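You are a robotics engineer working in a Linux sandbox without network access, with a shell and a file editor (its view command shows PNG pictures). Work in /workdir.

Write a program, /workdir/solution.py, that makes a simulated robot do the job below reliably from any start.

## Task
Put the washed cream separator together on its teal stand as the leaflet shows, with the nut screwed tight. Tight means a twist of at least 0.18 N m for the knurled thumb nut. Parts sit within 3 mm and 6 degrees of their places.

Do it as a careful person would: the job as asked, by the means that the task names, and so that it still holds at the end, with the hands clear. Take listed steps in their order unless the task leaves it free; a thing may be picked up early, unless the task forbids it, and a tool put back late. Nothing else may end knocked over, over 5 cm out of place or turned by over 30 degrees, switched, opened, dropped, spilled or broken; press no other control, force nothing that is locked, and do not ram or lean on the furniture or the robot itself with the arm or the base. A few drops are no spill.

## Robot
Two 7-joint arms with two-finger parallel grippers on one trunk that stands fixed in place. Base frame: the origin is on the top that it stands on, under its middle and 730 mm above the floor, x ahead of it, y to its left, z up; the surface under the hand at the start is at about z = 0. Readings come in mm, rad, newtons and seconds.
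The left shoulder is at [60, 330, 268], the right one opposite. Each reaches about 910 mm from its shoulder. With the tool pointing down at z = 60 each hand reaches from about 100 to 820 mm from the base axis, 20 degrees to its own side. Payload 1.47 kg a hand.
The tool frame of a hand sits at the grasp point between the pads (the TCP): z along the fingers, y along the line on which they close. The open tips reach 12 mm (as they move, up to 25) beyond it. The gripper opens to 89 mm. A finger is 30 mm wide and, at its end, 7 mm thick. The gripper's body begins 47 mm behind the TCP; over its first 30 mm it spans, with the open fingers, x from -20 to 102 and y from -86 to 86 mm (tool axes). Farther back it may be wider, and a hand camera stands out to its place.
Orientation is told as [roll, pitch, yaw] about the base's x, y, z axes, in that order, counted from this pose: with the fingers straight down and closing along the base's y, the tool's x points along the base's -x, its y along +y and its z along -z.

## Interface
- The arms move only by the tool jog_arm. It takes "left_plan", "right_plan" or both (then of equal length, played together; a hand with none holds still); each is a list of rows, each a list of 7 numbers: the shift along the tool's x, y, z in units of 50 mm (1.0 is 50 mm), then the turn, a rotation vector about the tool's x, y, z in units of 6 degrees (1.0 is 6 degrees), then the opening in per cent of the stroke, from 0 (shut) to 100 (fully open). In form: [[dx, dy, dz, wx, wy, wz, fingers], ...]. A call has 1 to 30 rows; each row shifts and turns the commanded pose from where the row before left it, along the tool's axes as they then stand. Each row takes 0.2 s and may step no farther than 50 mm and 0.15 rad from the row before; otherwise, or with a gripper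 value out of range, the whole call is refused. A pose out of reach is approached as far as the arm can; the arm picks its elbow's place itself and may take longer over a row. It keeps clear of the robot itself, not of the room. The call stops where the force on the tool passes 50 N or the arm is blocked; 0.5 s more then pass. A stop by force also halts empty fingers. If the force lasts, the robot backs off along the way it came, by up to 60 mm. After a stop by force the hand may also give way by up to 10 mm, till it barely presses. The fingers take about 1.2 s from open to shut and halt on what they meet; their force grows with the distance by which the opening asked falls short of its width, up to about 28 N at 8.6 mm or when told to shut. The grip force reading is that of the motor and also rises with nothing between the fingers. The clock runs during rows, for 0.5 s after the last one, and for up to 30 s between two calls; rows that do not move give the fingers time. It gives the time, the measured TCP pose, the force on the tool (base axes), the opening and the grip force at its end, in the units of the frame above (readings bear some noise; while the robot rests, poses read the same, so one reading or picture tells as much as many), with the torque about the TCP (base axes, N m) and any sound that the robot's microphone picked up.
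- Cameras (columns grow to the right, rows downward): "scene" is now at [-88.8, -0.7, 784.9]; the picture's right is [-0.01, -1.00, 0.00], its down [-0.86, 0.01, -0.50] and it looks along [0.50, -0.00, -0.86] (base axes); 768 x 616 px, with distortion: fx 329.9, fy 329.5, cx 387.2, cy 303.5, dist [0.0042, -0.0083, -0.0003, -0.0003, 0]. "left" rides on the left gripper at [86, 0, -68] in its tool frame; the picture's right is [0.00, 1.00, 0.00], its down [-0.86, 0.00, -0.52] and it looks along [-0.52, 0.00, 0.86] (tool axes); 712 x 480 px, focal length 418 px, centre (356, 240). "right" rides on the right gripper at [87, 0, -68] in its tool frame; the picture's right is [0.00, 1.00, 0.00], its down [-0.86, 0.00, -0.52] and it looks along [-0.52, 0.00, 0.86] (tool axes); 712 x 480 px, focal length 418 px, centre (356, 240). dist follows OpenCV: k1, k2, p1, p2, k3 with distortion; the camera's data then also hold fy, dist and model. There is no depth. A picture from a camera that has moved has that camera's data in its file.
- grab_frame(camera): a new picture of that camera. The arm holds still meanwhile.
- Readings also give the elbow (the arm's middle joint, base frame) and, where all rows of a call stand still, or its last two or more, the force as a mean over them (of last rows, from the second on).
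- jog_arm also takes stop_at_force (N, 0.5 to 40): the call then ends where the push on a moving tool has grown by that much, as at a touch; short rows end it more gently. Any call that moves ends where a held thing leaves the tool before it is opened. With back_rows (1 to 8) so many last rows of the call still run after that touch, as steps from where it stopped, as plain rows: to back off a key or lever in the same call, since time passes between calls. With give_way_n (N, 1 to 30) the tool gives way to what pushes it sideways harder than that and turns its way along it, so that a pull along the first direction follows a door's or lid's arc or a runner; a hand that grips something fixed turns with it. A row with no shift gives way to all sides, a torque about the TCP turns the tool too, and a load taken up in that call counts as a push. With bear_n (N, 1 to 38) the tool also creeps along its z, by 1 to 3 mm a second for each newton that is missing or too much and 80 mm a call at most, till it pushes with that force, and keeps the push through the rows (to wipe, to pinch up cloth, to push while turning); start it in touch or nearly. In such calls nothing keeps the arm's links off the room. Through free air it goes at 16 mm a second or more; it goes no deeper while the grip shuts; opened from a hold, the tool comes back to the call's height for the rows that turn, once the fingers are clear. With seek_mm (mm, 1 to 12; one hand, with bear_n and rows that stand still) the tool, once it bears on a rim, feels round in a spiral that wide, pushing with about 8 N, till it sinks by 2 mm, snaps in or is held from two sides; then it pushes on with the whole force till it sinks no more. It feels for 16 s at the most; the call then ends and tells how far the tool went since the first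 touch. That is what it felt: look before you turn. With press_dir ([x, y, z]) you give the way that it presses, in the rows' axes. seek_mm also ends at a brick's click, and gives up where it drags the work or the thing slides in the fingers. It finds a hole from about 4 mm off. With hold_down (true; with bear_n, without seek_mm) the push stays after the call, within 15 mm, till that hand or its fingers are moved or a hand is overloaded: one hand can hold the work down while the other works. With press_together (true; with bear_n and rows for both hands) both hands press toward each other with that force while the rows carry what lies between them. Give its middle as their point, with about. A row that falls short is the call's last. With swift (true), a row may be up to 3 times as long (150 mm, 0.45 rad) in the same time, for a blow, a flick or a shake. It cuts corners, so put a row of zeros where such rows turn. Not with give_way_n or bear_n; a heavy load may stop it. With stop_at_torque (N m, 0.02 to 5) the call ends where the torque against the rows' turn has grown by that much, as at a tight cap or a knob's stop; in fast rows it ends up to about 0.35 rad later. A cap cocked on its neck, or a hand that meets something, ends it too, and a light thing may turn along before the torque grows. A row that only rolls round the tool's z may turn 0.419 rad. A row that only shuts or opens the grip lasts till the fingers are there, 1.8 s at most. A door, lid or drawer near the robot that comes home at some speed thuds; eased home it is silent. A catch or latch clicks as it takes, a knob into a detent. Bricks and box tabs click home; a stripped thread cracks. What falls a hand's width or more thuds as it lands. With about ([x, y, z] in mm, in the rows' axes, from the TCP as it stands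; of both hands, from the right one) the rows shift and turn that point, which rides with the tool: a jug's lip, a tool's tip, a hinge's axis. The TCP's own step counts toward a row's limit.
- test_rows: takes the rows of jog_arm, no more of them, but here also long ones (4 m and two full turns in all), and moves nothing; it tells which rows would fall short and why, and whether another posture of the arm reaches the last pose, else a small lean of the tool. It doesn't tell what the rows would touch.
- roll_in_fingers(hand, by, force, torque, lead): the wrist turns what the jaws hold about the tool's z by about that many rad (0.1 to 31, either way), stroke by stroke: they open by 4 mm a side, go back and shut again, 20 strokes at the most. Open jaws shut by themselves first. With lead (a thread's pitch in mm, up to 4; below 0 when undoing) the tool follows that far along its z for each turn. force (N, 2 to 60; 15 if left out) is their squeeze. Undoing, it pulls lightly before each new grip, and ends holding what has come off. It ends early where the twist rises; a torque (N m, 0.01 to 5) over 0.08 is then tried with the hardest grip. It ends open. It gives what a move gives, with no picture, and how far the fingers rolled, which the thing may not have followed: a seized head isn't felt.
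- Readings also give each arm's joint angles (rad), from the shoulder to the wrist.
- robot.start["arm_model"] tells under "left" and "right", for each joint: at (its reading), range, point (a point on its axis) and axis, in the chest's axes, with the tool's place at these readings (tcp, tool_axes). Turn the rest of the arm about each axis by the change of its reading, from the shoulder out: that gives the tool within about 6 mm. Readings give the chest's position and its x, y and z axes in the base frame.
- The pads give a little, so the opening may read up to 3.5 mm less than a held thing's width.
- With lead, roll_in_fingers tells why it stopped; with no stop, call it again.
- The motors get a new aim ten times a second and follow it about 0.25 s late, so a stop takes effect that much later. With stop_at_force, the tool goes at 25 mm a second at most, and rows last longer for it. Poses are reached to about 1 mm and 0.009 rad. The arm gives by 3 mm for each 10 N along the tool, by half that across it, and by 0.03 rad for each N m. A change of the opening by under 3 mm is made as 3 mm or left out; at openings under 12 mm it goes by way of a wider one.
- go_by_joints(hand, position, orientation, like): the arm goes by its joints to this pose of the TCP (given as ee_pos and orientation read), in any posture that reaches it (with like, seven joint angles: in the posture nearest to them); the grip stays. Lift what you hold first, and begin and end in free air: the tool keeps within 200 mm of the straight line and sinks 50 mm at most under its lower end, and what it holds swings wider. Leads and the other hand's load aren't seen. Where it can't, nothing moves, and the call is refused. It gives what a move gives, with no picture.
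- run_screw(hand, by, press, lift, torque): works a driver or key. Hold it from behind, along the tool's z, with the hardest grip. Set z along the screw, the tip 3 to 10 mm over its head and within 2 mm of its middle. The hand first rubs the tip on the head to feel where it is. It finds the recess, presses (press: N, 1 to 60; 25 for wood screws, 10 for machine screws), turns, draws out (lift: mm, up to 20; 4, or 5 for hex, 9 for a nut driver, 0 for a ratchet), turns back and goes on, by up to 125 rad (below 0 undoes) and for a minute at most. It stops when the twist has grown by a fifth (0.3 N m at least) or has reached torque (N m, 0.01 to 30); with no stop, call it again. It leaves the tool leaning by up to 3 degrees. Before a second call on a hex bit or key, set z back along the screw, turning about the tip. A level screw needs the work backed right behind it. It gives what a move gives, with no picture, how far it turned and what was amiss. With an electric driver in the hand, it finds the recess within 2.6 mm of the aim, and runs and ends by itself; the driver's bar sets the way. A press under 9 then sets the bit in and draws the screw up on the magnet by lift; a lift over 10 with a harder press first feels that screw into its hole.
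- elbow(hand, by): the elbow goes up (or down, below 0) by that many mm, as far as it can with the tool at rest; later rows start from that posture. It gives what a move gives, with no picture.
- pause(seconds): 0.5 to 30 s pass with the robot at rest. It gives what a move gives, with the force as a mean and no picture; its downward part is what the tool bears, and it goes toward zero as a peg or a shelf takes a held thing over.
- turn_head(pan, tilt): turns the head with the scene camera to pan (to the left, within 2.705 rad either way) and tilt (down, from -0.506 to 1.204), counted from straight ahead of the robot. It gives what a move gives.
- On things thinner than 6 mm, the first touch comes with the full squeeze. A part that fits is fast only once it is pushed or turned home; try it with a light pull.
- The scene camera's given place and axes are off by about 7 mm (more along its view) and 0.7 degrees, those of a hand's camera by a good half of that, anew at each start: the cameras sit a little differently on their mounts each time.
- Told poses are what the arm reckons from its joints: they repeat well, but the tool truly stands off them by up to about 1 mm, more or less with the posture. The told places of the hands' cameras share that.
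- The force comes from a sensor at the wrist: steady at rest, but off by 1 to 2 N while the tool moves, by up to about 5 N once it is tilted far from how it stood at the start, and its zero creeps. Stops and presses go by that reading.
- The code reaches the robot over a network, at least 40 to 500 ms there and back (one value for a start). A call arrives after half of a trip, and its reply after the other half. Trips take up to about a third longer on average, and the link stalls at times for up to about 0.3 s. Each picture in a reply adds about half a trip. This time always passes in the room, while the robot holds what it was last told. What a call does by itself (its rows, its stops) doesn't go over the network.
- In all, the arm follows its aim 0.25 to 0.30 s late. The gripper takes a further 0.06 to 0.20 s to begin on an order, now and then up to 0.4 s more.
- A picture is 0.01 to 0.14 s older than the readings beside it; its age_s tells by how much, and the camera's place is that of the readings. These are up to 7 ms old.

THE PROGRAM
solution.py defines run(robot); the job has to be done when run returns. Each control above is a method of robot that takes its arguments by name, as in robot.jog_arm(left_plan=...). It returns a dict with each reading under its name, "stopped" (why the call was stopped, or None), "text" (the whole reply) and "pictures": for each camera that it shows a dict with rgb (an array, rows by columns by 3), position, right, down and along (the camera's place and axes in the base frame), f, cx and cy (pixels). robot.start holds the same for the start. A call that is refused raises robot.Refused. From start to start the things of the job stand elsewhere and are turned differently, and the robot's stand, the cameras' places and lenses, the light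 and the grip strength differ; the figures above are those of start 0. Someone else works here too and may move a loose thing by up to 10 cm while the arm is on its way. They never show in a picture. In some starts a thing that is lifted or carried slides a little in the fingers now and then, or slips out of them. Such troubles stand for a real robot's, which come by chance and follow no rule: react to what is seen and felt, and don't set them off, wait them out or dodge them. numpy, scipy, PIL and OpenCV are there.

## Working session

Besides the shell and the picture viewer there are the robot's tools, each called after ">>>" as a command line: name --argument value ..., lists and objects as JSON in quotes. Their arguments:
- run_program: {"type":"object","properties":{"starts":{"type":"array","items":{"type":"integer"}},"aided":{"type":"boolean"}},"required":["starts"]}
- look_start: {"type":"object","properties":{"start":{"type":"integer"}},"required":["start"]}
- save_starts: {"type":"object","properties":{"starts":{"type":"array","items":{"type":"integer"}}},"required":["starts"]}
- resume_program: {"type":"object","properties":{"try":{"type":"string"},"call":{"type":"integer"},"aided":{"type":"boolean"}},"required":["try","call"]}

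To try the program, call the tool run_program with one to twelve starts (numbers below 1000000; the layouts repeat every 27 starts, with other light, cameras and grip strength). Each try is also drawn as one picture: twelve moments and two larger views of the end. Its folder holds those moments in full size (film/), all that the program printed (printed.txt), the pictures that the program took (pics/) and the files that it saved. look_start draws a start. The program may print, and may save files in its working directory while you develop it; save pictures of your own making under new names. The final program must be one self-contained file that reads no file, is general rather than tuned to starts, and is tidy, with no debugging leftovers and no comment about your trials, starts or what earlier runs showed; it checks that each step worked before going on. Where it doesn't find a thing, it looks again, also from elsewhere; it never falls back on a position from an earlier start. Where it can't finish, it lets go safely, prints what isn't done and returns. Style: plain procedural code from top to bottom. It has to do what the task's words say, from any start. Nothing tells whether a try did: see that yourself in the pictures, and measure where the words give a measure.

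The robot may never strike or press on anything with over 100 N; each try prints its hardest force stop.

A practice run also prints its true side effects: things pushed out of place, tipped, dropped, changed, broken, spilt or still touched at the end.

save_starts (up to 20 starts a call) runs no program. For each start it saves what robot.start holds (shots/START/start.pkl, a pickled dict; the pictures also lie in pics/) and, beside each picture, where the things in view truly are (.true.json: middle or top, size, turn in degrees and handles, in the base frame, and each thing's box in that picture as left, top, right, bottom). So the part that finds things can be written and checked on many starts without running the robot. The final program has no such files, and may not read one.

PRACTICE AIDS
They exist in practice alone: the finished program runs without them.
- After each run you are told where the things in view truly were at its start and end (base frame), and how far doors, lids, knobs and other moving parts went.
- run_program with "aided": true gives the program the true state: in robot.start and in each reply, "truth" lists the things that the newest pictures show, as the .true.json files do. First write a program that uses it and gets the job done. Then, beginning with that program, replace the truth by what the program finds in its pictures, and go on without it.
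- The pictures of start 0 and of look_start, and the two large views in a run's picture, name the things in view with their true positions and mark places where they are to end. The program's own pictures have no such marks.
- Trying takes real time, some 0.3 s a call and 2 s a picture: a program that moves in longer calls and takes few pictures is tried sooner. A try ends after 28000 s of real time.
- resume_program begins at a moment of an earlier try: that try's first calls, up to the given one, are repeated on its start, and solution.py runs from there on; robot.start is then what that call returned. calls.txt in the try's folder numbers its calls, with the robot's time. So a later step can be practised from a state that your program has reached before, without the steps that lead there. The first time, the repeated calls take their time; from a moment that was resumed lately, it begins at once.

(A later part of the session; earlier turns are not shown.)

View /workdir/dev/m0.png

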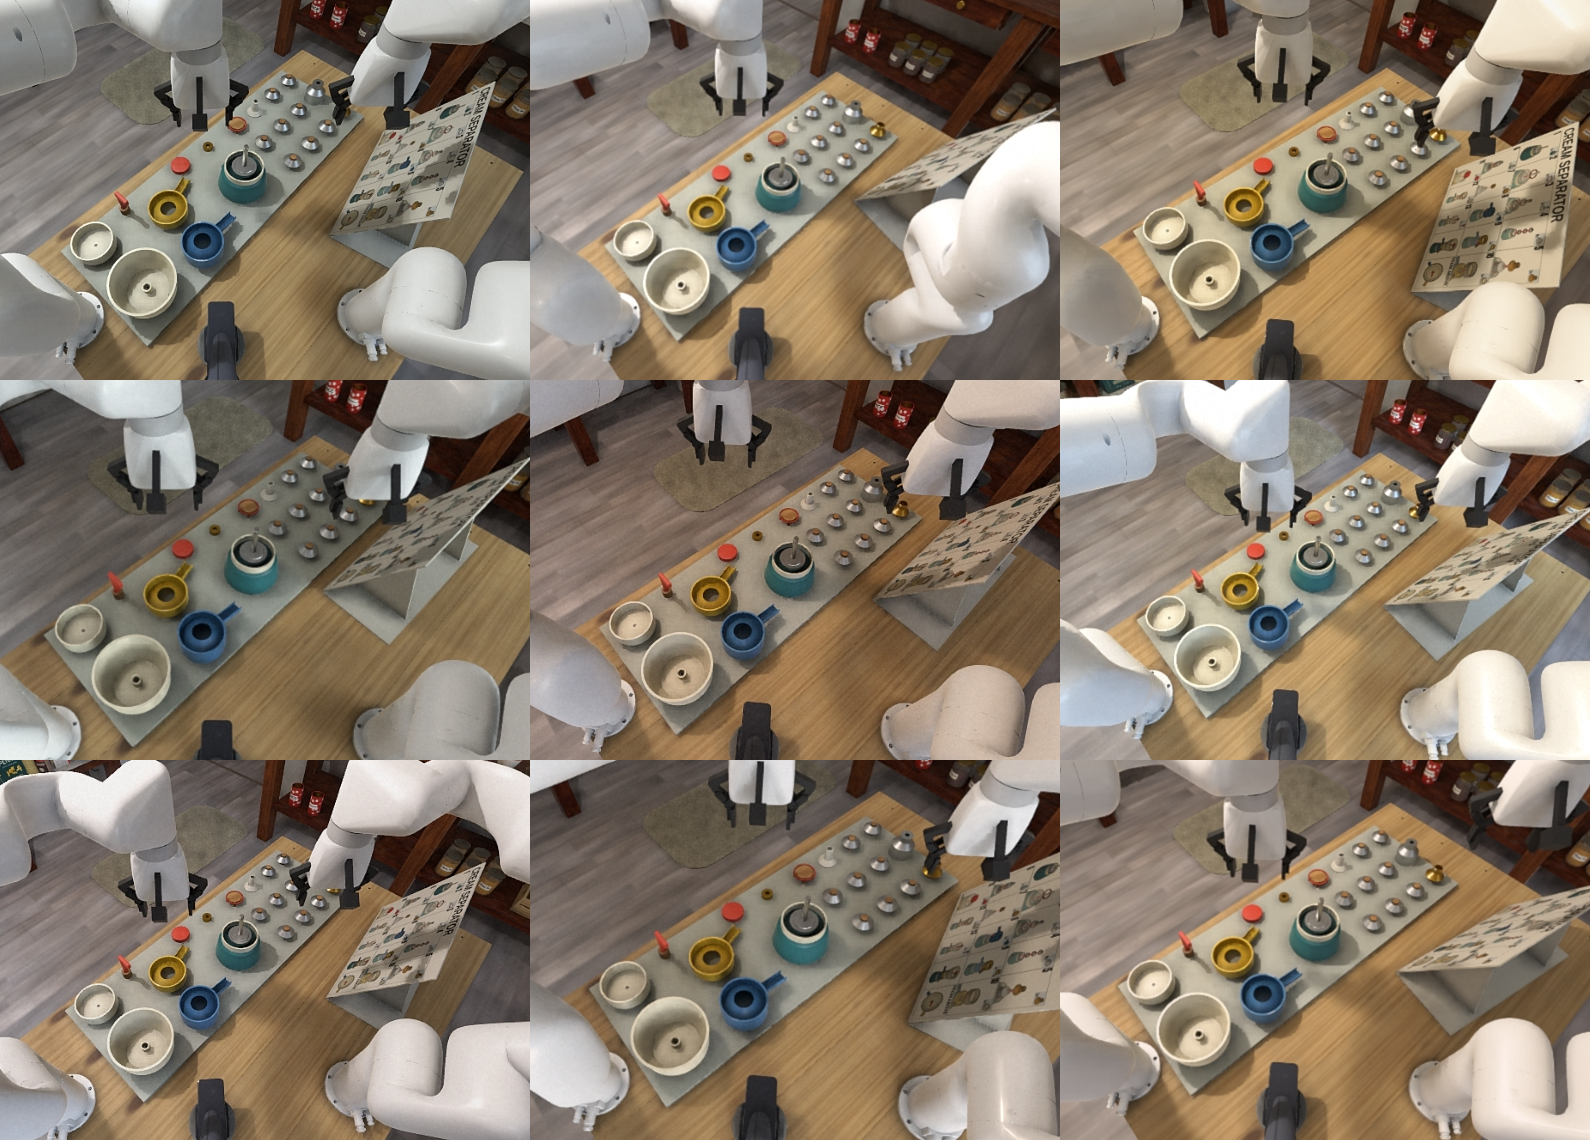

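```bash
cd /workdir; cat > dev/geo.py <<'E'
import pickle,numpy as np,cv2,json
def ray(p,u,v):
    d=np.array(p['along'])+np.array(p['right'])*(u-p['cx'])/p['f']+np.array(p['down'])*(v-p['cy'])/p.get('fy',p['f'])
    return d/np.linalg.norm(d)
def onz(p,u,v,z):
    d=ray(p,u,v);o=np.array(p['position']);return o+d*(z-o[2])/d[2]
if __name__=='__main__':
    d=pickle.load(open('shots/0/start.pkl','rb'));p=d['pictures']['scene']
    for u,v,z in [(502,335,5),(560,215,5),(621,317,280),(664,181,280),(585,370,0)]: print(onz(p,u,v,z))
    for s in range(27):
        d=pickle.load(open(f'shots/{s}/start.pkl','rb'))
        print(s,d['left_joint angles'],d['right_joint angles'],d['head pan, tilt'],d['chest position'],[ (round(p['f']),p['cx'],p['cy'],'dist' in p) for p in d['pictures'].values()])
E
python3 dev/geo.py
```

```text
[ 270.23481224 -301.2539059     5.        ]
[ 696.45522453 -568.21321783    5.        ]
[ 176.23738157 -407.60376221  280.        ]
[ 523.52466028 -632.56205647  280.        ]
[ 176.3129293  -490.42407108    0.        ]
0 [0.658, -0.115, 0.073, 1.953, 0.009, 1.304, -2.414] [1.072, -0.745, -0.621, 2.257, -0.407, 1.532, -2.538] [-0.009, 1.042] [-0.0, 0.1, 268.2] [(330, 387.2, 303.5, True), (418, 356.0, 240.0, False), (418, 356.0, 240.0, False)]
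1 [0.511, 0.073, 0.134, 1.735, -0.01, 1.335, -2.494] [-1.471, -0.295, 0.415, 2.096, 0.12, 1.318, 2.039] [0.017, 1.028] [-0.0, -0.0, 268.0] [(312, 387.2, 303.5, True), (418, 356.0, 240.0, False), (418, 356.0, 240.0, False)]
2 [0.433, 0.082, 0.222, 1.677, -0.017, 1.384, -2.484] [1.065, -0.761, -0.614, 2.264, -0.412, 1.536, -2.539] [0.094, 1.026] [-0.1, -0.1, 267.9] [(340, 387.2, 303.5, True), (418, 356.0, 240.0, False), (418, 356.0, 240.0, False)]
3 [0.756, -0.255, -0.093, 2.007, -0.023, 1.389, -2.471] [1.096, -0.654, -0.644, 2.257, -0.377, 1.445, -2.534] [0.014, 1.007] [0.1, -0.0, 268.0] [(381, 387.2, 303.5, True), (418, 356.0, 240.0, False), (418, 356.0, 240.0, False)]
4 [0.384, 0.019, 0.119, 1.674, -0.003, 1.447, -2.637] [1.103, -0.656, -0.614, 2.149, -0.36, 1.553, -2.541] [0.08, 1.033] [-0.1, 0.2, 268.0] [(343, 387.2, 303.5, True), (418, 356.0, 240.0, False), (418, 356.0, 240.0, False)]
5 [0.609, -0.173, 0.084, 2.066, 0.01, 1.246, -2.457] [1.344, -0.88, -0.897, 2.215, -0.646, 1.571, -2.473] [0.087, 1.018] [-0.1, 0.1, 267.8] [(320, 387.2, 303.5, True), (418, 356.0, 240.0, False), (418, 356.0, 240.0, False)]
6 [0.752, -0.23, -0.08, 2.098, -0.019, 1.272, -2.461] [1.096, -0.653, -0.644, 2.258, -0.377, 1.44, -2.534] [-0.047, 1.005] [-0.1, -0.2, 267.9] [(321, 387.2, 303.5, True), (418, 356.0, 240.0, False), (418, 356.0, 240.0, False)]
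7 [0.485, 0.08, 0.166, 1.627, -0.014, 1.436, -2.491] [1.354, -0.866, -0.935, 2.203, -0.66, 1.552, -2.498] [0.087, 1.04] [0.0, -0.0, 268.1] [(386, 387.2, 303.5, True), (418, 356.0, 240.0, False), (418, 356.0, 240.0, False)]
8 [0.654, -0.211, 0.019, 2.072, 0.003, 1.281, -2.47] [1.306, -0.859, -0.777, 2.007, -0.574, 1.785, -2.543] [0.082, 1.042] [-0.0, 0.0, 268.0] [(350, 387.2, 303.5, True), (418, 356.0, 240.0, False), (418, 356.0, 240.0, False)]
9 [0.764, -0.258, -0.103, 2.046, -0.028, 1.353, -2.47] [-1.059, -0.297, 0.761, 1.981, 0.206, 1.382, 2.78] [0.023, 1.021] [0.0, -0.1, 268.0] [(377, 387.2, 303.5, True), (418, 356.0, 240.0, False), (418, 356.0, 240.0, False)]
10 [0.764, -0.234, -0.093, 1.906, -0.021, 1.47, -2.464] [1.126, -0.539, -0.648, 2.185, -0.319, 1.41, -2.539] [-0.002, 1.03] [-0.0, -0.2, 267.8] [(371, 387.2, 303.5, True), (418, 356.0, 240.0, False), (418, 356.0, 240.0, False)]
11 [0.778, -0.138, -0.052, 1.962, -0.007, 1.316, -2.414] [1.112, -0.621, -0.62, 2.133, -0.346, 1.539, -2.543] [0.007, 1.005] [-0.0, -0.1, 267.8] [(354, 387.2, 303.5, True), (418, 356.0, 240.0, False), (418, 356.0, 240.0, False)]
12 [0.339, 0.19, 0.326, 1.517, -0.061, 1.445, -2.473] [1.066, -0.808, -0.574, 2.161, -0.407, 1.693, -2.55] [-0.023, 1.007] [-0.1, -0.1, 267.9] [(355, 387.2, 303.5, True), (418, 356.0, 240.0, False), (418, 356.0, 240.0, False)]
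13 [0.611, -0.19, 0.072, 1.946, 0.01, 1.384, -2.464] [1.061, -0.759, -0.634, 2.311, -0.421, 1.491, -2.534] [-0.031, 1.03] [0.0, -0.0, 268.1] [(324, 387.2, 303.5, True), (418, 356.0, 240.0, False), (418, 356.0, 240.0, False)]
14 [0.428, 0.143, 0.264, 1.41, -0.037, 1.592, -2.456] [1.108, -0.625, -0.63, 2.176, -0.353, 1.497, -2.539] [0.028, 1.012] [-0.0, 0.1, 267.9] [(340, 387.2, 303.5, True), (418, 356.0, 240.0, False), (418, 356.0, 240.0, False)]
15 [0.756, -0.251, 0.089, 1.831, 0.023, 1.56, -2.3] [1.087, -0.681, -0.644, 2.274, -0.391, 1.452, -2.534] [-0.021, 1.002] [-0.1, -0.1, 268.0] [(415, 387.2, 303.5, True), (418, 356.0, 240.0, False), (418, 356.0, 240.0, False)]
16 [0.84, -0.25, -0.164, 2.066, -0.042, 1.323, -2.45] [-1.019, -0.576, 0.682, 2.14, 0.354, 1.473, 2.686] [0.016, 1.011] [0.0, 0.3, 267.9] [(404, 387.2, 303.5, True), (418, 356.0, 240.0, False), (418, 356.0, 240.0, False)]
17 [0.464, 0.096, 0.199, 1.761, -0.019, 1.286, -2.473] [1.442, -0.773, -0.806, 2.009, -0.534, 1.705, -2.421] [0.04, 1.009] [0.1, 0.1, 267.9] [(402, 387.2, 303.5, True), (418, 356.0, 240.0, False), (418, 356.0, 240.0, False)]
18 [0.623, -0.195, 0.058, 1.983, 0.012, 1.354, -2.464] [1.047, -0.848, -0.578, 2.222, -0.426, 1.67, -2.548] [0.038, 1.016] [-0.2, 0.1, 268.2] [(320, 387.2, 303.5, True), (418, 356.0, 240.0, False), (418, 356.0, 240.0, False)]
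19 [0.625, -0.211, 0.03, 1.799, 0.005, 1.555, -2.487] [1.037, -0.871, -0.581, 2.255, -0.436, 1.66, -2.546] [0.079, 1.03] [-0.1, -0.0, 267.9] [(330, 387.2, 303.5, True), (418, 356.0, 240.0, False), (418, 356.0, 240.0, False)]
20 [0.84, -0.284, -0.18, 2.077, -0.052, 1.346, -2.463] [1.047, -0.691, -0.4, 2.142, -0.251, 1.651, -2.429] [0.042, 1.026] [0.0, 0.0, 267.9] [(398, 387.2, 303.5, True), (418, 356.0, 240.0, False), (418, 356.0, 240.0, False)]
21 [0.744, -0.257, 0.101, 1.876, 0.026, 1.522, -2.302] [1.332, -0.953, -0.787, 2.173, -0.623, 1.717, -2.44] [0.017, 1.023] [0.0, 0.1, 268.0] [(340, 387.2, 303.5, True), (418, 356.0, 240.0, False), (418, 356.0, 240.0, False)]
22 [0.401, 0.098, 0.258, 1.508, -0.026, 1.541, -2.485] [1.087, -0.688, -0.635, 2.257, -0.389, 1.477, -2.534] [-0.04, 1.007] [-0.1, -0.1, 268.0] [(344, 387.2, 303.5, True), (418, 356.0, 240.0, False), (418, 356.0, 240.0, False)]
23 [0.745, -0.279, 0.091, 1.92, 0.026, 1.499, -2.313] [1.056, -0.833, -0.572, 2.182, -0.415, 1.693, -2.55] [0.051, 1.021] [0.1, -0.1, 268.0] [(392, 387.2, 303.5, True), (418, 356.0, 240.0, False), (418, 356.0, 240.0, False)]
24 [0.433, -0.026, 0.127, 1.663, 0.003, 1.504, -2.581] [1.463, -0.752, -0.874, 2.053, -0.552, 1.62, -2.426] [0.017, 1.016] [-0.1, 0.1, 268.1] [(342, 387.2, 303.5, True), (418, 356.0, 240.0, False), (418, 356.0, 240.0, False)]
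25 [0.761, -0.222, -0.084, 1.894, -0.019, 1.468, -2.459] [1.061, -0.815, -0.572, 2.164, -0.41, 1.695, -2.55] [0.124, 1.047] [0.0, 0.2, 268.0] [(335, 387.2, 303.5, True), (418, 356.0, 240.0, False), (418, 356.0, 240.0, False)]
26 [0.71, -0.291, 0.115, 1.925, 0.03, 1.504, -2.325] [1.091, -0.696, -0.443, 2.222, -0.279, 1.567, -2.398] [0.101, 1.03] [0.0, 0.0, 268.0] [(350, 387.2, 303.5, True), (418, 356.0, 240.0, False), (418, 356.0, 240.0, False)]
```

```bash
cd /workdir; cat > dev/lib0.py <<'E'
import numpy as np, cv2, json, pickle
from scipy.spatial.transform import Rotation as Rot
R0=np.diag([-1.,1.,-1.])
S={}
def upd(r):
    S['r']=r
    return r
def pose(h):
    r=S['r']
    return np.array(r[h+'_ee_pos'],float), Rot.from_euler('xyz',r[h+'_orientation']).as_matrix()@R0
def down(yaw): return Rot.from_euler('z',yaw).as_matrix()@R0
def rpy(R): return Rot.from_matrix(R@R0).as_euler('xyz').tolist()
def rows(p,R,p1,R1,g,step=45,turn=0.14):
    w=Rot.from_matrix(R.T@R1).as_rotvec()
    n=max(1,int(np.ceil(max(np.linalg.norm(p1-p)/step,np.linalg.norm(w)/turn))))
    out=[]
    for i in range(n):
        Ri=R@Rot.from_rotvec(w*i/n).as_matrix()
        out.append([*(Ri.T@(p1-p)/n/50),*(np.degrees(w/n)/6),g])
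    return [[float(x) for x in r] for r in out]
def move(robot,h,p1,R1=None,g=100,step=45,**kw):
    p,R=pose(h)
    if R1 is None: R1=R
    rs=rows(p,R,np.array(p1,float),R1,g,step)
    for i in range(0,len(rs),30):
        r=upd(robot.jog_arm(**{h+'_plan':rs[i:i+30]},**kw))
        if r['stopped']: print('stopped',r['stopped']);break
    return r
CR=np.array([[0,-0.8563,-0.5165],[1,0,0],[0,-0.5165,0.8563]])
CP=np.array([86.4,0,-68.3])
def campose(eye,at,dn):
    a=np.array(at,float)-eye;a/=np.linalg.norm(a)
    d=np.array(dn,float);d-=a*(a@d);d/=np.linalg.norm(d)
    C=np.column_stack([np.cross(d,a),d,a])
    R=C@CR.T
    R=Rot.from_matrix(R).as_matrix()
    return np.array(eye)-R@CP,R
E
cat dev/lib0.py > solution.py; cat >> solution.py <<'E'
def run(robot):
    upd(robot.start)
    print(robot.start.get('truth'))
    r=move(robot,'right',[300,-560,560],down(-0.6))
    print(r['text'],r.keys(),r['pictures'].keys())
    robot.grab_frame(camera='scene')
    c=np.array([415,-480,150.]);n=np.array([0.49,0.78,0.4]);t=np.array([0.85,-0.53,0])
    up=np.cross(t,n);up*=np.sign(up[2])
    for du,dv,dist in [(0,0,400),(-130,50,220),(0,50,220),(130,50,220),(130,-40,250),(0,-40,250),(-130,-40,250)]:
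        at=c+t*du+up*dv
        p,R=campose(at+n*dist+[0,0,40 if dv<0 else 0],at,[0,0,-1])
        try:
            if du==0 and dv==0: r=upd(robot.go_by_joints(hand='left',position=p.tolist(),orientation=rpy(R)))
            else: r=move(robot,'left',p,R)
        except robot.Refused as e:
            print('refused',e)
        print(p,r['text'])
        r=robot.grab_frame(camera='left')
        print(r['text'],r.get('truth'))
E
```

```text
(no output)
```

>>> run_program --starts '[0]' --aided true

```text
start 0: the program ran to its end; ended at 18 s after 16 calls; force stops 0; side effects: none; picture: runs/004_start0/film.png
truly, at the start (base frame, mm): separator stand middle [419.0, -65.0, 96.0], turned 137.0 degrees; rubber bowl seal middle [631.0, -57.0, 28.0], turned 137.0 degrees; milk distributor middle [695.0, -117.0, 35.0], turned 137.0 degrees; cone disc middle [760.0, -177.0, 36.0], turned 137.0 degrees; cone disc middle [824.0, -237.0, 36.0], turned 137.0 degrees; cone disc middle [559.0, -134.0, 36.0], turned 137.0 degrees; cone disc middle [624.0, -194.0, 36.0], turned 137.0 degrees; cone disc middle [688.0, -254.0, 36.0], turned 137.0 degrees; cone disc middle [488.0, -211.0, 36.0], turned 137.0 degrees; cone disc middle [552.0, -271.0, 36.0], turned 137.0 degrees; cone disc middle [617.0, -331.0, 36.0], turned 137.0 degrees; brass parting disc middle [681.0, -391.0, 44.0], turned 137.0 degrees; bowl hood middle [753.0, -314.0, 45.0], turned 137.0 degrees; skim milk pan middle [246.0, 21.0, 41.0], turned -43.0 degrees; cream pan middle [358.0, 122.0, 30.0], turned -23.0 degrees; float chamber middle [236.0, 311.0, 32.0], turned 137.0 degrees
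truly, at the end (base frame, mm): separator stand middle [419.0, -65.0, 96.0], turned 137.0 degrees; cone disc middle [760.0, -177.0, 36.0], turned 137.0 degrees; cone disc middle [824.0, -237.0, 36.0], turned 137.0 degrees; cone disc middle [559.0, -134.0, 36.0], turned 137.0 degrees; cone disc middle [624.0, -194.0, 36.0], turned 137.0 degrees; cone disc middle [688.0, -254.0, 36.0], turned 137.0 degrees; cone disc middle [488.0, -211.0, 36.0], turned 137.0 degrees; cone disc middle [552.0, -271.0, 36.0], turned 137.0 degrees; cone disc middle [617.0, -331.0, 36.0], turned 137.0 degrees; brass parting disc middle [681.0, -391.0, 44.0], turned 137.0 degrees; bowl hood middle [752.0, -314.0, 45.0], turned 137.0 degrees; skim milk pan middle [246.0, 21.0, 41.0], turned -43.0 degrees; cream pan middle [358.0, 122.0, 30.0], turned -23.0 degrees; float chamber middle [236.0, 311.0, 32.0], turned 137.0 degrees; milk float middle [480.0, 111.0, 20.0], turned 137.0 degrees; milk tank middle [124.0, 169.0, 53.0], turned 137.0 degrees
2.251, -2.791]
right_elbow: [17.9, -448.0, 538.0]
left joints allow a turn about the tool's z of: [0.698, -5.411]
chest position: [-0.0, 0.1, 268.2]
chest axes: [[1.0, 0.0, 0.0], [0.0, 1.0, 0.0], [0.0, 0.0, 1.0]]
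head pan, tilt: [-0.009, 1.042]
stops so far: 2
taken [{'name': 'separator stand', 'centre': [419.0, -65.0, 96.0], 'size': [136.0, 136.0, 167.0], 'yaw': 137.0, 'tilt': 0, 'foot_top_z': [12.0, 179.0]}, {'name': 'rubber bowl seal', 'centre': [631.0, -57.0, 28.0], 'size': [59.0, 59.0, 3.0], 'yaw': 137.0, 'tilt': 0, 'foot_top_z': [26.0, 29.0]}, {'name': 'milk distributor', 'centre': [695.0, -117.0, 35.0], 'size': [50.0, 50.0, 46.0], 'yaw': 137.0, 'tilt': 0, 'foot_top_z': [12.0, 58.0]}, {'name': 'cone disc', 'centre': [760.0, -177.0, 36.0], 'size': [52.0, 51.0, 14.0], 'yaw': 137.0, 'tilt': 0, 'foot_top_z': [29.0, 43.0]}, {'name': 'cone disc', 'centre': [824.0, -237.0, 36.0], 'size': [52.0, 51.0, 14.0], 'yaw': 137.0, 'tilt': 0, 'foot_top_z': [29.0, 43.0]}, {'name': 'cone disc', 'centre': [559.0, -134.0, 36.0], 'size': [52.0, 51.0, 14.0], 'yaw': 137.0, 'tilt': 0, 'foot_top_z': [29.0, 43.0]}, {'name': 'cone disc', 'centre': [624.0, -194.0, 36.0], 'size': [52.0, 51.0, 14.0], 'yaw': 137.0, 'tilt': 0, 'foot_top_z': [29.0, 43.0]}, {'name': 'cone disc', 'centre': [688.0, -254.0, 36.0], 'size': [52.0, 51.0, 14.0], 'yaw': 137.0, 'tilt': 0, 'foot_top_z': [29.0, 43.0]}, {'name': 'cone disc', 'centre': [488.0, -211.0, 36.0], 'size': [52.0, 51.0, 14.0], 'yaw': 137.0, 'tilt': 0, 'foot_top_z': [29.0, 43.0]}, {'name': 'cone disc', 'centre': [552.0, -271.0, 36.0], 'size': [52.0, 51.0, 14.0], 'yaw': 137.0, 'tilt': 0, 'foot_top_z': [29.0, 43.0]}, {'name': 'cone disc', 'centre': [617.0, -331.0, 36.0], 'size': [52.0, 51.0, 14.0], 'yaw': 137.0, 'tilt': 0, 'foot_top_z': [29.0, 43.0]}, {'name': 'brass parting disc', 'centre': [681.0, -391.0, 44.0], 'size': [52.0, 51.0, 29.0], 'yaw': 137.0, 'tilt': 0, 'foot_top_z': [29.0, 58.0]}, {'name': 'bowl hood', 'centre': [752.0, -314.0, 45.0], 'size': [61.0, 59.0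, 65.0], 'yaw': 137.0, 'tilt': 0, 'foot_top_z': [12.0, 77.0]}, {'name': 'skim milk pan', 'centre': [246.0, 21.0, 41.0], 'size': [163.0, 102.0, 58.0], 'yaw': -43.0, 'tilt': 0, 'foot_top_z': [12.0, 70.0]}, {'name': 'cream pan', 'centre': [358.0, 122.0, 30.0], 'size': [163.0, 102.0, 36.0], 'yaw': -23.0, 'tilt': 0, 'foot_top_z': [12.0, 48.0]}, {'name': 'float chamber', 'centre': [236.0, 311.0, 32.0], 'size': [102.0, 102.0, 40.0], 'yaw': 137.0, 'tilt': 0, 'foot_top_z': [12.0, 52.0]}]
```

```bash
cd /workdir; ls runs/004_start0 runs/004_start0/*/; cat runs/004_start0/calls.txt | cut -c1-200; cut -c1-300 runs/004_start0/printed.txt | head -70; grep -n -i "stopped\|refus" runs/004_start0/printed.txt | cut -c1-400
```

```text
runs/004_start0:
calls.txt
film
film.png
pics
printed.txt
solution.py

runs/004_start0/film/:
00_0s.png
01_0s.png
02_3s.png
03_3s.png
04_3s.png
05_8s.png
06_8s.png
07_13s.png
08_13s.png
09_13s.png
10_18s.png
11_18s.png

runs/004_start0/pics/:
000_left.json
000_left.png
000_right.json
000_right.png
000_scene.json
000_scene.png
002_scene.json
002_scene.png
004_left.json
004_left.png
006_left.json
006_left.png
009_left.json
009_left.png
011_left.json
011_left.png
013_left.json
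013_left.png
016_left.json
016_left.png
018_left.json
018_left.png
1 2.6 s jog_arm
2 3.0 s grab_frame
3 3.8 s grab_frame
4 7.7 s jog_arm
5 8.0 s grab_frame
6 9.4 s jog_arm
7 9.7 s grab_frame
8 11.4 s jog_arm
9 11.7 s grab_frame
10 12.9 s jog_arm
11 13.2 s grab_frame
12 14.6 s jog_arm
13 14.9 s grab_frame
14 17.5 s jog_arm
15 17.9 s grab_frame
[{'name': 'separator stand', 'centre': [419.0, -65.0, 96.0], 'size': [136.0, 136.0, 167.0], 'yaw': 137.0, 'tilt': 0, 'foot_top_z': [12.0, 179.0]}, {'name': 'rubber bowl seal', 'centre': [631.0, -57.0, 28.0], 'size': [59.0, 59.0, 3.0], 'yaw': 137.0, 'tilt': 0, 'foot_top_z': [26.0, 29.0]}, {'name': 'm
clock: 2.6
left_ee_pos: [390.3, 30.9, 302.7]
left_orientation: [0.0, 0.0, 0.0]
left_ft_force: [0.0, 0.0, 0.0]
left_torque: [0.01, 0.0, 0.0]
left_gripper_width: 88.8
left_grasp_force: 0.0
left_joint angles: [0.658, -0.115, 0.073, 1.953, 0.009, 1.304, -2.412]
left_elbow: [72.0, 315.9, 565.1]
right_ee_pos: [299.1, -560.1, 560.5]
right_orientation: [0.002, -0.005, -0.6]
right_ft_force: [0.1, 0.0, -0.1]
right_torque: [0.0, 0.01, -0.01]
right_gripper_width: 88.8
right_grasp_force: 0.1
right_joint angles: [0.906, -0.529, -0.876, 1.171, -0.525, 2.253, -2.791]
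right_elbow: [17.9, -448.0, 538.0]
right joints allow a turn about the tool's z of: [6.283, -0.698]
chest position: [-0.0, 0.1, 268.2]
chest axes: [[1.0, -0.0001, 0.0], [0.0001, 1.0, 0.0], [0.0, 0.0, 1.0]]
head pan, tilt: [-0.009, 1.042] dict_keys(['stopped', 'text', 'clock', 'left_ee_pos', 'left_orientation', 'left_ft_force', 'left_torque', 'left_gripper_width', 'left_grasp_force', 'left_joint angles', 'left_elbow', 'right_ee_pos', 'right_orientation', 'right_ft_force', 'right_torque', 'right_gripper
refused it found no way there; nothing moved
[ 568.89085471 -235.03088434  233.42630721] clock: 2.6
left_ee_pos: [390.3, 30.9, 302.7]
left_orientation: [0.0, 0.0, 0.0]
left_ft_force: [0.0, 0.0, 0.0]
left_torque: [0.01, 0.0, 0.0]
left_gripper_width: 88.8
left_grasp_force: 0.0
left_joint angles: [0.658, -0.115, 0.073, 1.953, 0.009, 1.304, -2.412]
left_elbow: [72.0, 315.9, 565.1]
right_ee_pos: [299.1, -560.1, 560.5]
right_orientation: [0.002, -0.005, -0.6]
right_ft_force: [0.1, 0.0, -0.1]
right_torque: [0.0, 0.01, -0.01]
right_gripper_width: 88.8
right_grasp_force: 0.1
right_joint angles: [0.906, -0.529, -0.876, 1.171, -0.525, 2.253, -2.791]
right_elbow: [17.9, -448.0, 538.0]
right joints allow a turn about the tool's z of: [6.283, -0.698]
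chest position: [-0.0, 0.1, 268.2]
chest axes: [[1.0, -0.0001, 0.0], [0.0001, 1.0, 0.0], [0.0, 0.0, 1.0]]
head pan, tilt: [-0.009, 1.042]
taken [{'name': 'separator stand', 'centre': [419.0, -65.0, 96.0], 'size': [136.0, 136.0, 167.0], 'yaw': 137.0, 'tilt': 0, 'foot_top_z': [12.0, 179.0]}, {'name': 'rubber bowl seal', 'centre': [631.0, -57.0, 28.0], 'size': [59.0, 59.0, 3.0], 'yaw': 137.0, 'tilt': 0, 'foot_top_z': [26.0, 29.0]}, {'nam
stopped stopped in row 14 (left hand): the arm was blocked; the commanded pose is now the measured one
[ 359.59085471 -323.53088434  207.56130721] clock: 7.7
left_ee_pos: [365.2, -307.5, 217.7]
left_orientation: [-2.522, 1.494, -1.548]
left_ft_force: [1.2, -0.6, 0.2]
left_torque: [0.05, -0.06, -0.24]
left_gripper_width: 88.8
left_grasp_force: 0.1
left_joint angles: [0.553, 0.888, 0.349, 1.431, 1.538, 1.3, -2.36]
left_elbow: [271.0, 178.9, 414.0]
right_ee_pos: [299.2, -559.9, 560.3]
right_orientation: [0.0, -0.005, -0.599]
right_ft_force: [0.1, -0.1, -0.1]
right_torque: [0.01, 0.02, -0.01]
right_gripper_width: 88.8
right_grasp_force: 0.1
right_joint angles: [0.906, -0.531, -0.874, 1.173, -0.527, 2.251, -2.791]
right_elbow: [17.9, -448.0, 538.0]
left joints allow a turn about the tool's z of: [0.698, -5.411]
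the left forearm leant on something, up to 17 N
chest position: [-0.0, 0.1, 268.2]
chest axes: [[1.0, 0.0, 0.0001], [0.0, 1.0, 0.0], [-0.0001, 0.0, 1.0]]
head pan, tilt: [-0.009, 1.042]
stops so far: 1
stopped in row 14 (left hand): the arm was blocked; the commanded pose is now the measured one
22:head pan, tilt: [-0.009, 1.042] dict_keys(['stopped', 'text', 'clock', 'left_ee_pos', 'left_orientation', 'left_ft_force', 'left_torque', 'left_gripper_width', 'left_grasp_force', 'left_joint angles', 'left_elbow', 'right_ee_pos', 'right_orientation', 'right_ft_force', 'right_torque', 'right_gripper_width', 'right_grasp_force', 'right_joint angles', 'right_elbow', "right joints allow a turn abo
23:refused it found no way there; nothing moved
46:stopped stopped in row 14 (left hand): the arm was blocked; the commanded pose is now the measured one
70:stopped in row 14 (left hand): the arm was blocked; the commanded pose is now the measured one
72:stopped stopped in row 3 (left hand): the arm was blocked; the commanded pose is now the measured one
96:stopped in row 3 (left hand): the arm was blocked; the commanded pose is now the measured one
```

View /workdir/runs/004_start0/film.png

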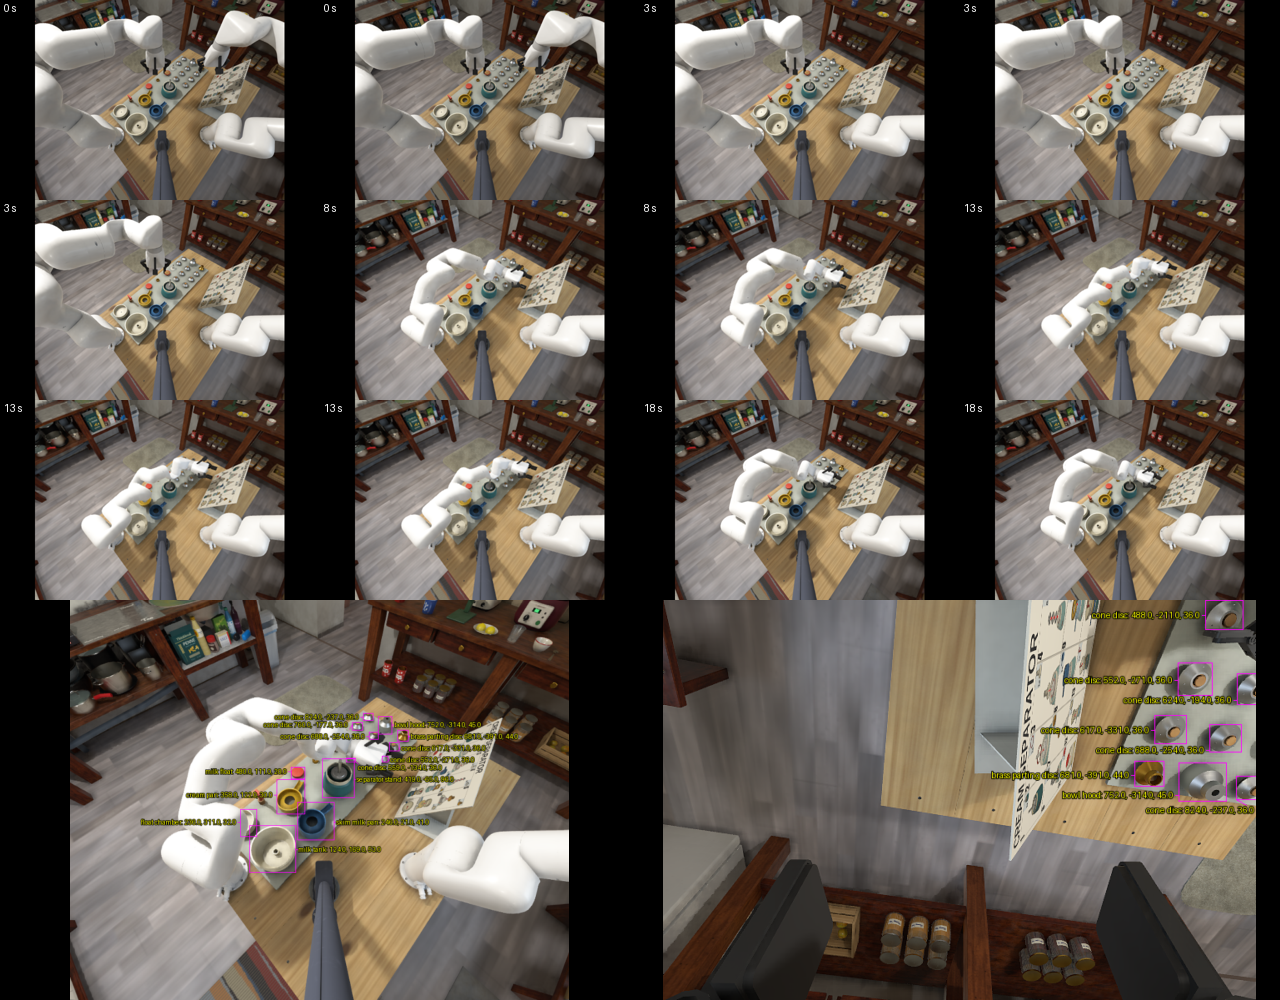

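```bash
cd /workdir; python3 -c "
import cv2,numpy as np
L=[cv2.imread(f'runs/004_start0/pics/{n:03d}_left.png') for n in [11,9,6,13,16,18]]
cv2.imwrite('dev/a.png',np.vstack([np.hstack(L[:3]),np.hstack(L[3:])]))"
```

```text
(no output)
```

View /workdir/dev/a.png

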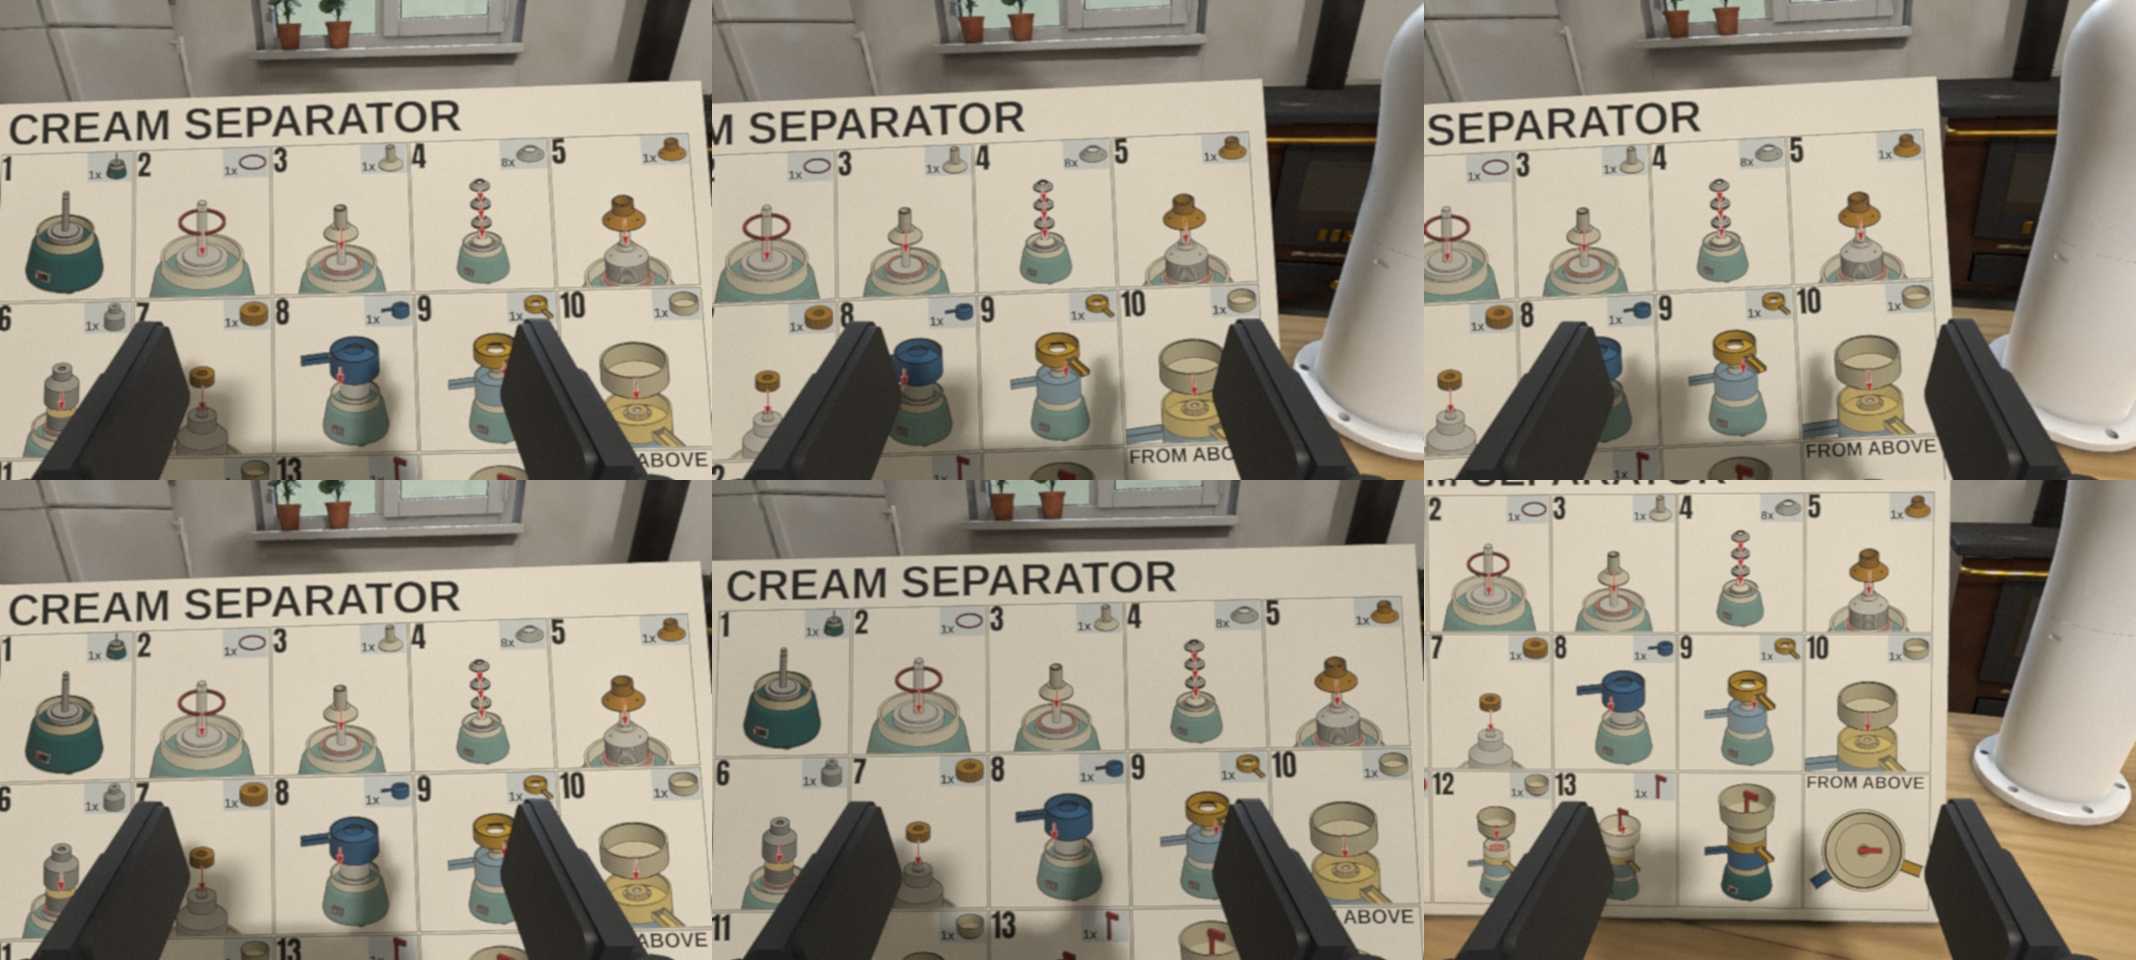

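```bash
cd /workdir; cat > dev/tri.py <<'E'
import cv2,json,numpy as np,sys
def load(path):
    p=json.load(open(path+'.json'));p['rgb']=cv2.imread(path+'.png')[...,::-1].copy()
    for k in ['position','right','down','along']:p[k]=np.array(p[k],float)
    return p
def P(p):
    R=np.array([p['right'],p['down'],p['along']]);K=np.array([[p['f'],0,p['cx']],[0,p.get('fy',p['f']),p['cy']],[0,0,1]])
    return K@np.c_[R,-R@p['position']]
def proj(p,X):
    X=np.asarray(X,float);h=X@P(p)[:,:3].T+P(p)[:,3];return h[...,:2]/h[...,2:]
def tri(ps,uvs):
    A=[]
    for p,(u,v) in zip(ps,uvs):
        M=P(p);A+= [u*M[2]-M[0],v*M[2]-M[1]]
    A=np.array(A);return np.linalg.lstsq(A[:,:3],-A[:,3],rcond=None)[0]
if __name__=='__main__':
    a=load('runs/004_start0/pics/011_left');b=load('runs/004_start0/pics/018_left')
    s=cv2.SIFT_create();ka,da=s.detectAndCompute(a['rgb'],None);kb,db=s.detectAndCompute(b['rgb'],None)
    X=[]
    for m,n in cv2.BFMatcher().knnMatch(da,db,k=2):
        if m.distance<0.7*n.distance:
            x=tri([a,b],[ka[m.queryIdx].pt,kb[m.trainIdx].pt])
            if np.linalg.norm(proj(a,x)-ka[m.queryIdx].pt)<2 and np.linalg.norm(x-[415,-480,150])<300:X.append(x)
    X=np.array(X)
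    for i in range(5):
        c=X.mean(0);n=np.linalg.svd(X-c)[2][2];e=(X-c)@n;X=X[abs(e)<2.5*e.std()]
    print(len(X),c,n,e.std())
    from geo import ray
    for p,u,v in [(a,701,81),(b,524,443),(a,0,155),(b,440,370),(b,322,365),(b,195,365)]:
        d=ray(p,u,v);print(p['position']+d*((c-p['position'])@n)/(d@n))
E
PYTHONPATH=dev python3 dev/tri.py
```

```text
Traceback (most recent call last):
  File "/workdir/dev/tri.py", line 1, in <module>
    import cv2,json,numpy as np,sys
ModuleNotFoundError: No module named 'cv2'
```

```bash
cd /workdir; echo $PYTHONPATH; python3 dev/tri.py; python3 -c "import matplotlib; print(matplotlib.__version__)"; python3 -c "import torch" ; python3 -c "import sklearn"
```

```text
260 [ 330.56777351 -440.94760327  169.14427464] [-0.48001256 -0.72549641 -0.49319661] 0.33685855648548824
[ 182.10811767 -409.51265981  267.39426158]
[ 260.30225494 -282.871822      5.00064698]
[ 533.94625027 -622.4473195   238.19010588]
[ 292.85723958 -331.50291967   44.85267552]
[ 355.10390675 -373.74234897   46.40453623]
[ 423.89675268 -418.34064682   45.05512529]Traceback (most recent call last):
  File "<string>", line 1, in <module>
    import matplotlib; print(matplotlib.__version__)
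    ^^^^^^^^^^^^^^^^^
ModuleNotFoundError: No module named 'matplotlib'
Traceback (most recent call last):
  File "<string>", line 1, in <module>
    import torch
ModuleNotFoundError: No module named 'torch'
Traceback (most recent call last):
  File "<string>", line 1, in <module>
    import sklearn
ModuleNotFoundError: No module named 'sklearn'
```

```bash
cd /workdir; cat >> dev/lib0.py <<'E'
def spin(robot,h,ang,g=100):
    n=int(np.ceil(abs(ang)/0.4))
    return upd(robot.jog_arm(**{h+'_plan':[[0,0,0,0,0,-np.degrees(ang/n)/6,g]]*n}))
def say(r,h,tag=''):
    extra=[l for l in r['text'].split('\n') if not l.startswith(('left_','right_','chest','head','clock','left joints','right joints'))]
    print(tag,r['clock'],r[h+'_ee_pos'],r[h+'_orientation'],'F',r[h+'_ft_force'],'T',r[h+'_torque'],'w',r[h+'_gripper_width'],r[h+'_grasp_force'],'q',r[h+'_joint angles'],extra)
def view(robot,h,at,az,el,dist,tag=''):
    a=np.radians(az);e=np.radians(el)
    d=np.array([np.cos(a)*np.cos(e),np.sin(a)*np.cos(e),-np.sin(e)])
    p,R=campose(np.array(at)-d*dist,at,[np.cos(a),np.sin(a),1])
    r=move(robot,h,p,R);say(r,h,tag)
    return robot.grab_frame(camera=h)
E
cat dev/lib0.py > solution.py; cat >> solution.py <<'E'
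def run(robot):
    upd(robot.start)
    T={}
    def note(r):
        for t in r['truth']: T[t['name']]=t
    r=move(robot,'right',[300,-560,560],down(-0.6))
    move(robot,'left',[400,0,400])
    spin(robot,'left',np.radians(236.5))
    move(robot,'left',[400,-200,350])
    for at in [(293,-331,48),(357,-374,48),(424,-418,48),(490,-460,48)]:
        note(view(robot,'left',at,236.5,38,140 if at[0]<400 else 200,'leaf'))
    move(robot,'left',[420,-150,350])
    move(robot,'left',[400,0,350],down(np.radians(227)))
    for name,at,az in [('stand',(419,-65,110),227),('nut',(530,38,20),227),('float',(480,111,20),227),('tap',(355,240,50),227),('cream',(330,134,30),227),('chamber',(236,311,30),200),('tank',(124,169,60),200),('skim',(224,42,45),200)]:
        big=name in('stand','tank')
        note(view(robot,'left',at,az,89,210 if big else 180,name))
        note(view(robot,'left',at,az,59,200 if big else 160,name))
        note(view(robot,'left',at,az,40 if name in('skim','tank','cream') else 28,240 if big or name in ('skim','cream') else 170,name))
        p,R=pose('left');move(robot,'left',[p[0],p[1],260])
    move(robot,'left',[400,350,350],down(np.radians(200)))
    move(robot,'right',[450,-300,450],down(-1.5))
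    spin(robot,'right',np.radians(-90))
    for name,at,az in [('seal',(631,-57,28),215),('dist',(695,-117,35),215),('disc',(624,-194,36),200),('hood',(753,-314,45),180),('brass',(681,-391,44),180)]:
        note(view(robot,'right',at,az,89,160,name))
        note(view(robot,'right',at,az,70,160,name))
        p,R=pose('right');move(robot,'right',[p[0]-20,p[1],200])
    move(robot,'right',[550,-200,350],down(np.radians(180)))
    spin(robot,'right',np.radians(140))
    for name,at,az in [('seal',(631,-57,28),-30),('dist',(695,-117,35),-30),('disc',(624,-194,36),-40),('hood',(753,-314,45),-40),('brass',(681,-391,44),-45)]:
        note(view(robot,'right',at,az,35,150,name))
        p,R=pose('right');move(robot,'right',[p[0],p[1],200])
    for t in T.values():print(t)
    print('\n'*1,'.'*3000)
E
```

```text
(no output)
```

>>> run_program --starts '[0]' --aided true

```text
start 0: the program ran to its end; ended at 158 s after 115 calls; force stops 0; side effects: none; picture: runs/005_start0/film.png
truly, at the start (base frame, mm): separator stand middle [419.0, -65.0, 96.0], turned 137.0 degrees; rubber bowl seal middle [631.0, -57.0, 28.0], turned 137.0 degrees; milk distributor middle [695.0, -117.0, 35.0], turned 137.0 degrees; cone disc middle [760.0, -177.0, 36.0], turned 137.0 degrees; cone disc middle [824.0, -237.0, 36.0], turned 137.0 degrees; cone disc middle [559.0, -134.0, 36.0], turned 137.0 degrees; cone disc middle [624.0, -194.0, 36.0], turned 137.0 degrees; cone disc middle [688.0, -254.0, 36.0], turned 137.0 degrees; cone disc middle [488.0, -211.0, 36.0], turned 137.0 degrees; cone disc middle [552.0, -271.0, 36.0], turned 137.0 degrees; cone disc middle [617.0, -331.0, 36.0], turned 137.0 degrees; brass parting disc middle [681.0, -391.0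, 44.0], turned 137.0 degrees; bowl hood middle [753.0, -314.0, 45.0], turned 137.0 degrees; skim milk pan middle [246.0, 21.0, 41.0], turned -43.0 degrees; cream pan middle [358.0, 122.0, 30.0], turned -23.0 degrees; float chamber middle [236.0, 311.0, 32.0], turned 137.0 degrees
truly, at the end (base frame, mm): separator stand middle [419.0, -65.0, 96.0], turned 137.0 degrees; rubber bowl seal middle [631.0, -57.0, 28.0], turned 137.0 degrees; milk distributor middle [695.0, -117.0, 35.0], turned 137.0 degrees; cone disc middle [760.0, -177.0, 36.0], turned 137.0 degrees; cone disc middle [824.0, -237.0, 36.0], turned 137.0 degrees; cone disc middle [559.0, -134.0, 36.0], turned 137.0 degrees; cone disc middle [624.0, -194.0, 36.0], turned 137.0 degrees; cone disc middle [688.0, -254.0, 36.0], turned 137.0 degrees; cone disc middle [488.0, -211.0, 36.0], turned 137.0 degrees; cone disc middle [552.0, -271.0, 36.0], turned 137.0 degrees; cone disc middle [617.0, -331.0, 36.0], turned 137.0 degrees; brass parting disc middle [681.0, -391.0, 44.0], turned 137.0 degrees; bowl hood middle [753.0, -314.0, 45.0], turned 137.0 degrees; skim milk pan middle [246.0, 21.0, 41.0], turned -43.0 degrees; cream pan middle [358.0, 122.0, 30.0], turned -23.0 degrees; float chamber middle [236.0, 311.0, 32.0], turned 137.0 degrees
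................................................................................................................................................................................................................................................................................................................................................................................................................................................................................................................................................................................................................................................................................................................................................................................................................................................................................................................................................................................................................................................................................................................................................................................................................................................................................................................................................................................................................................................................................................................................................................................................................................................................................................................................................................................................................................................................................................................................................................................................................................................................................................................................................................................................................................................................................................................................................................................................................................................................................................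...................................................................................................
```

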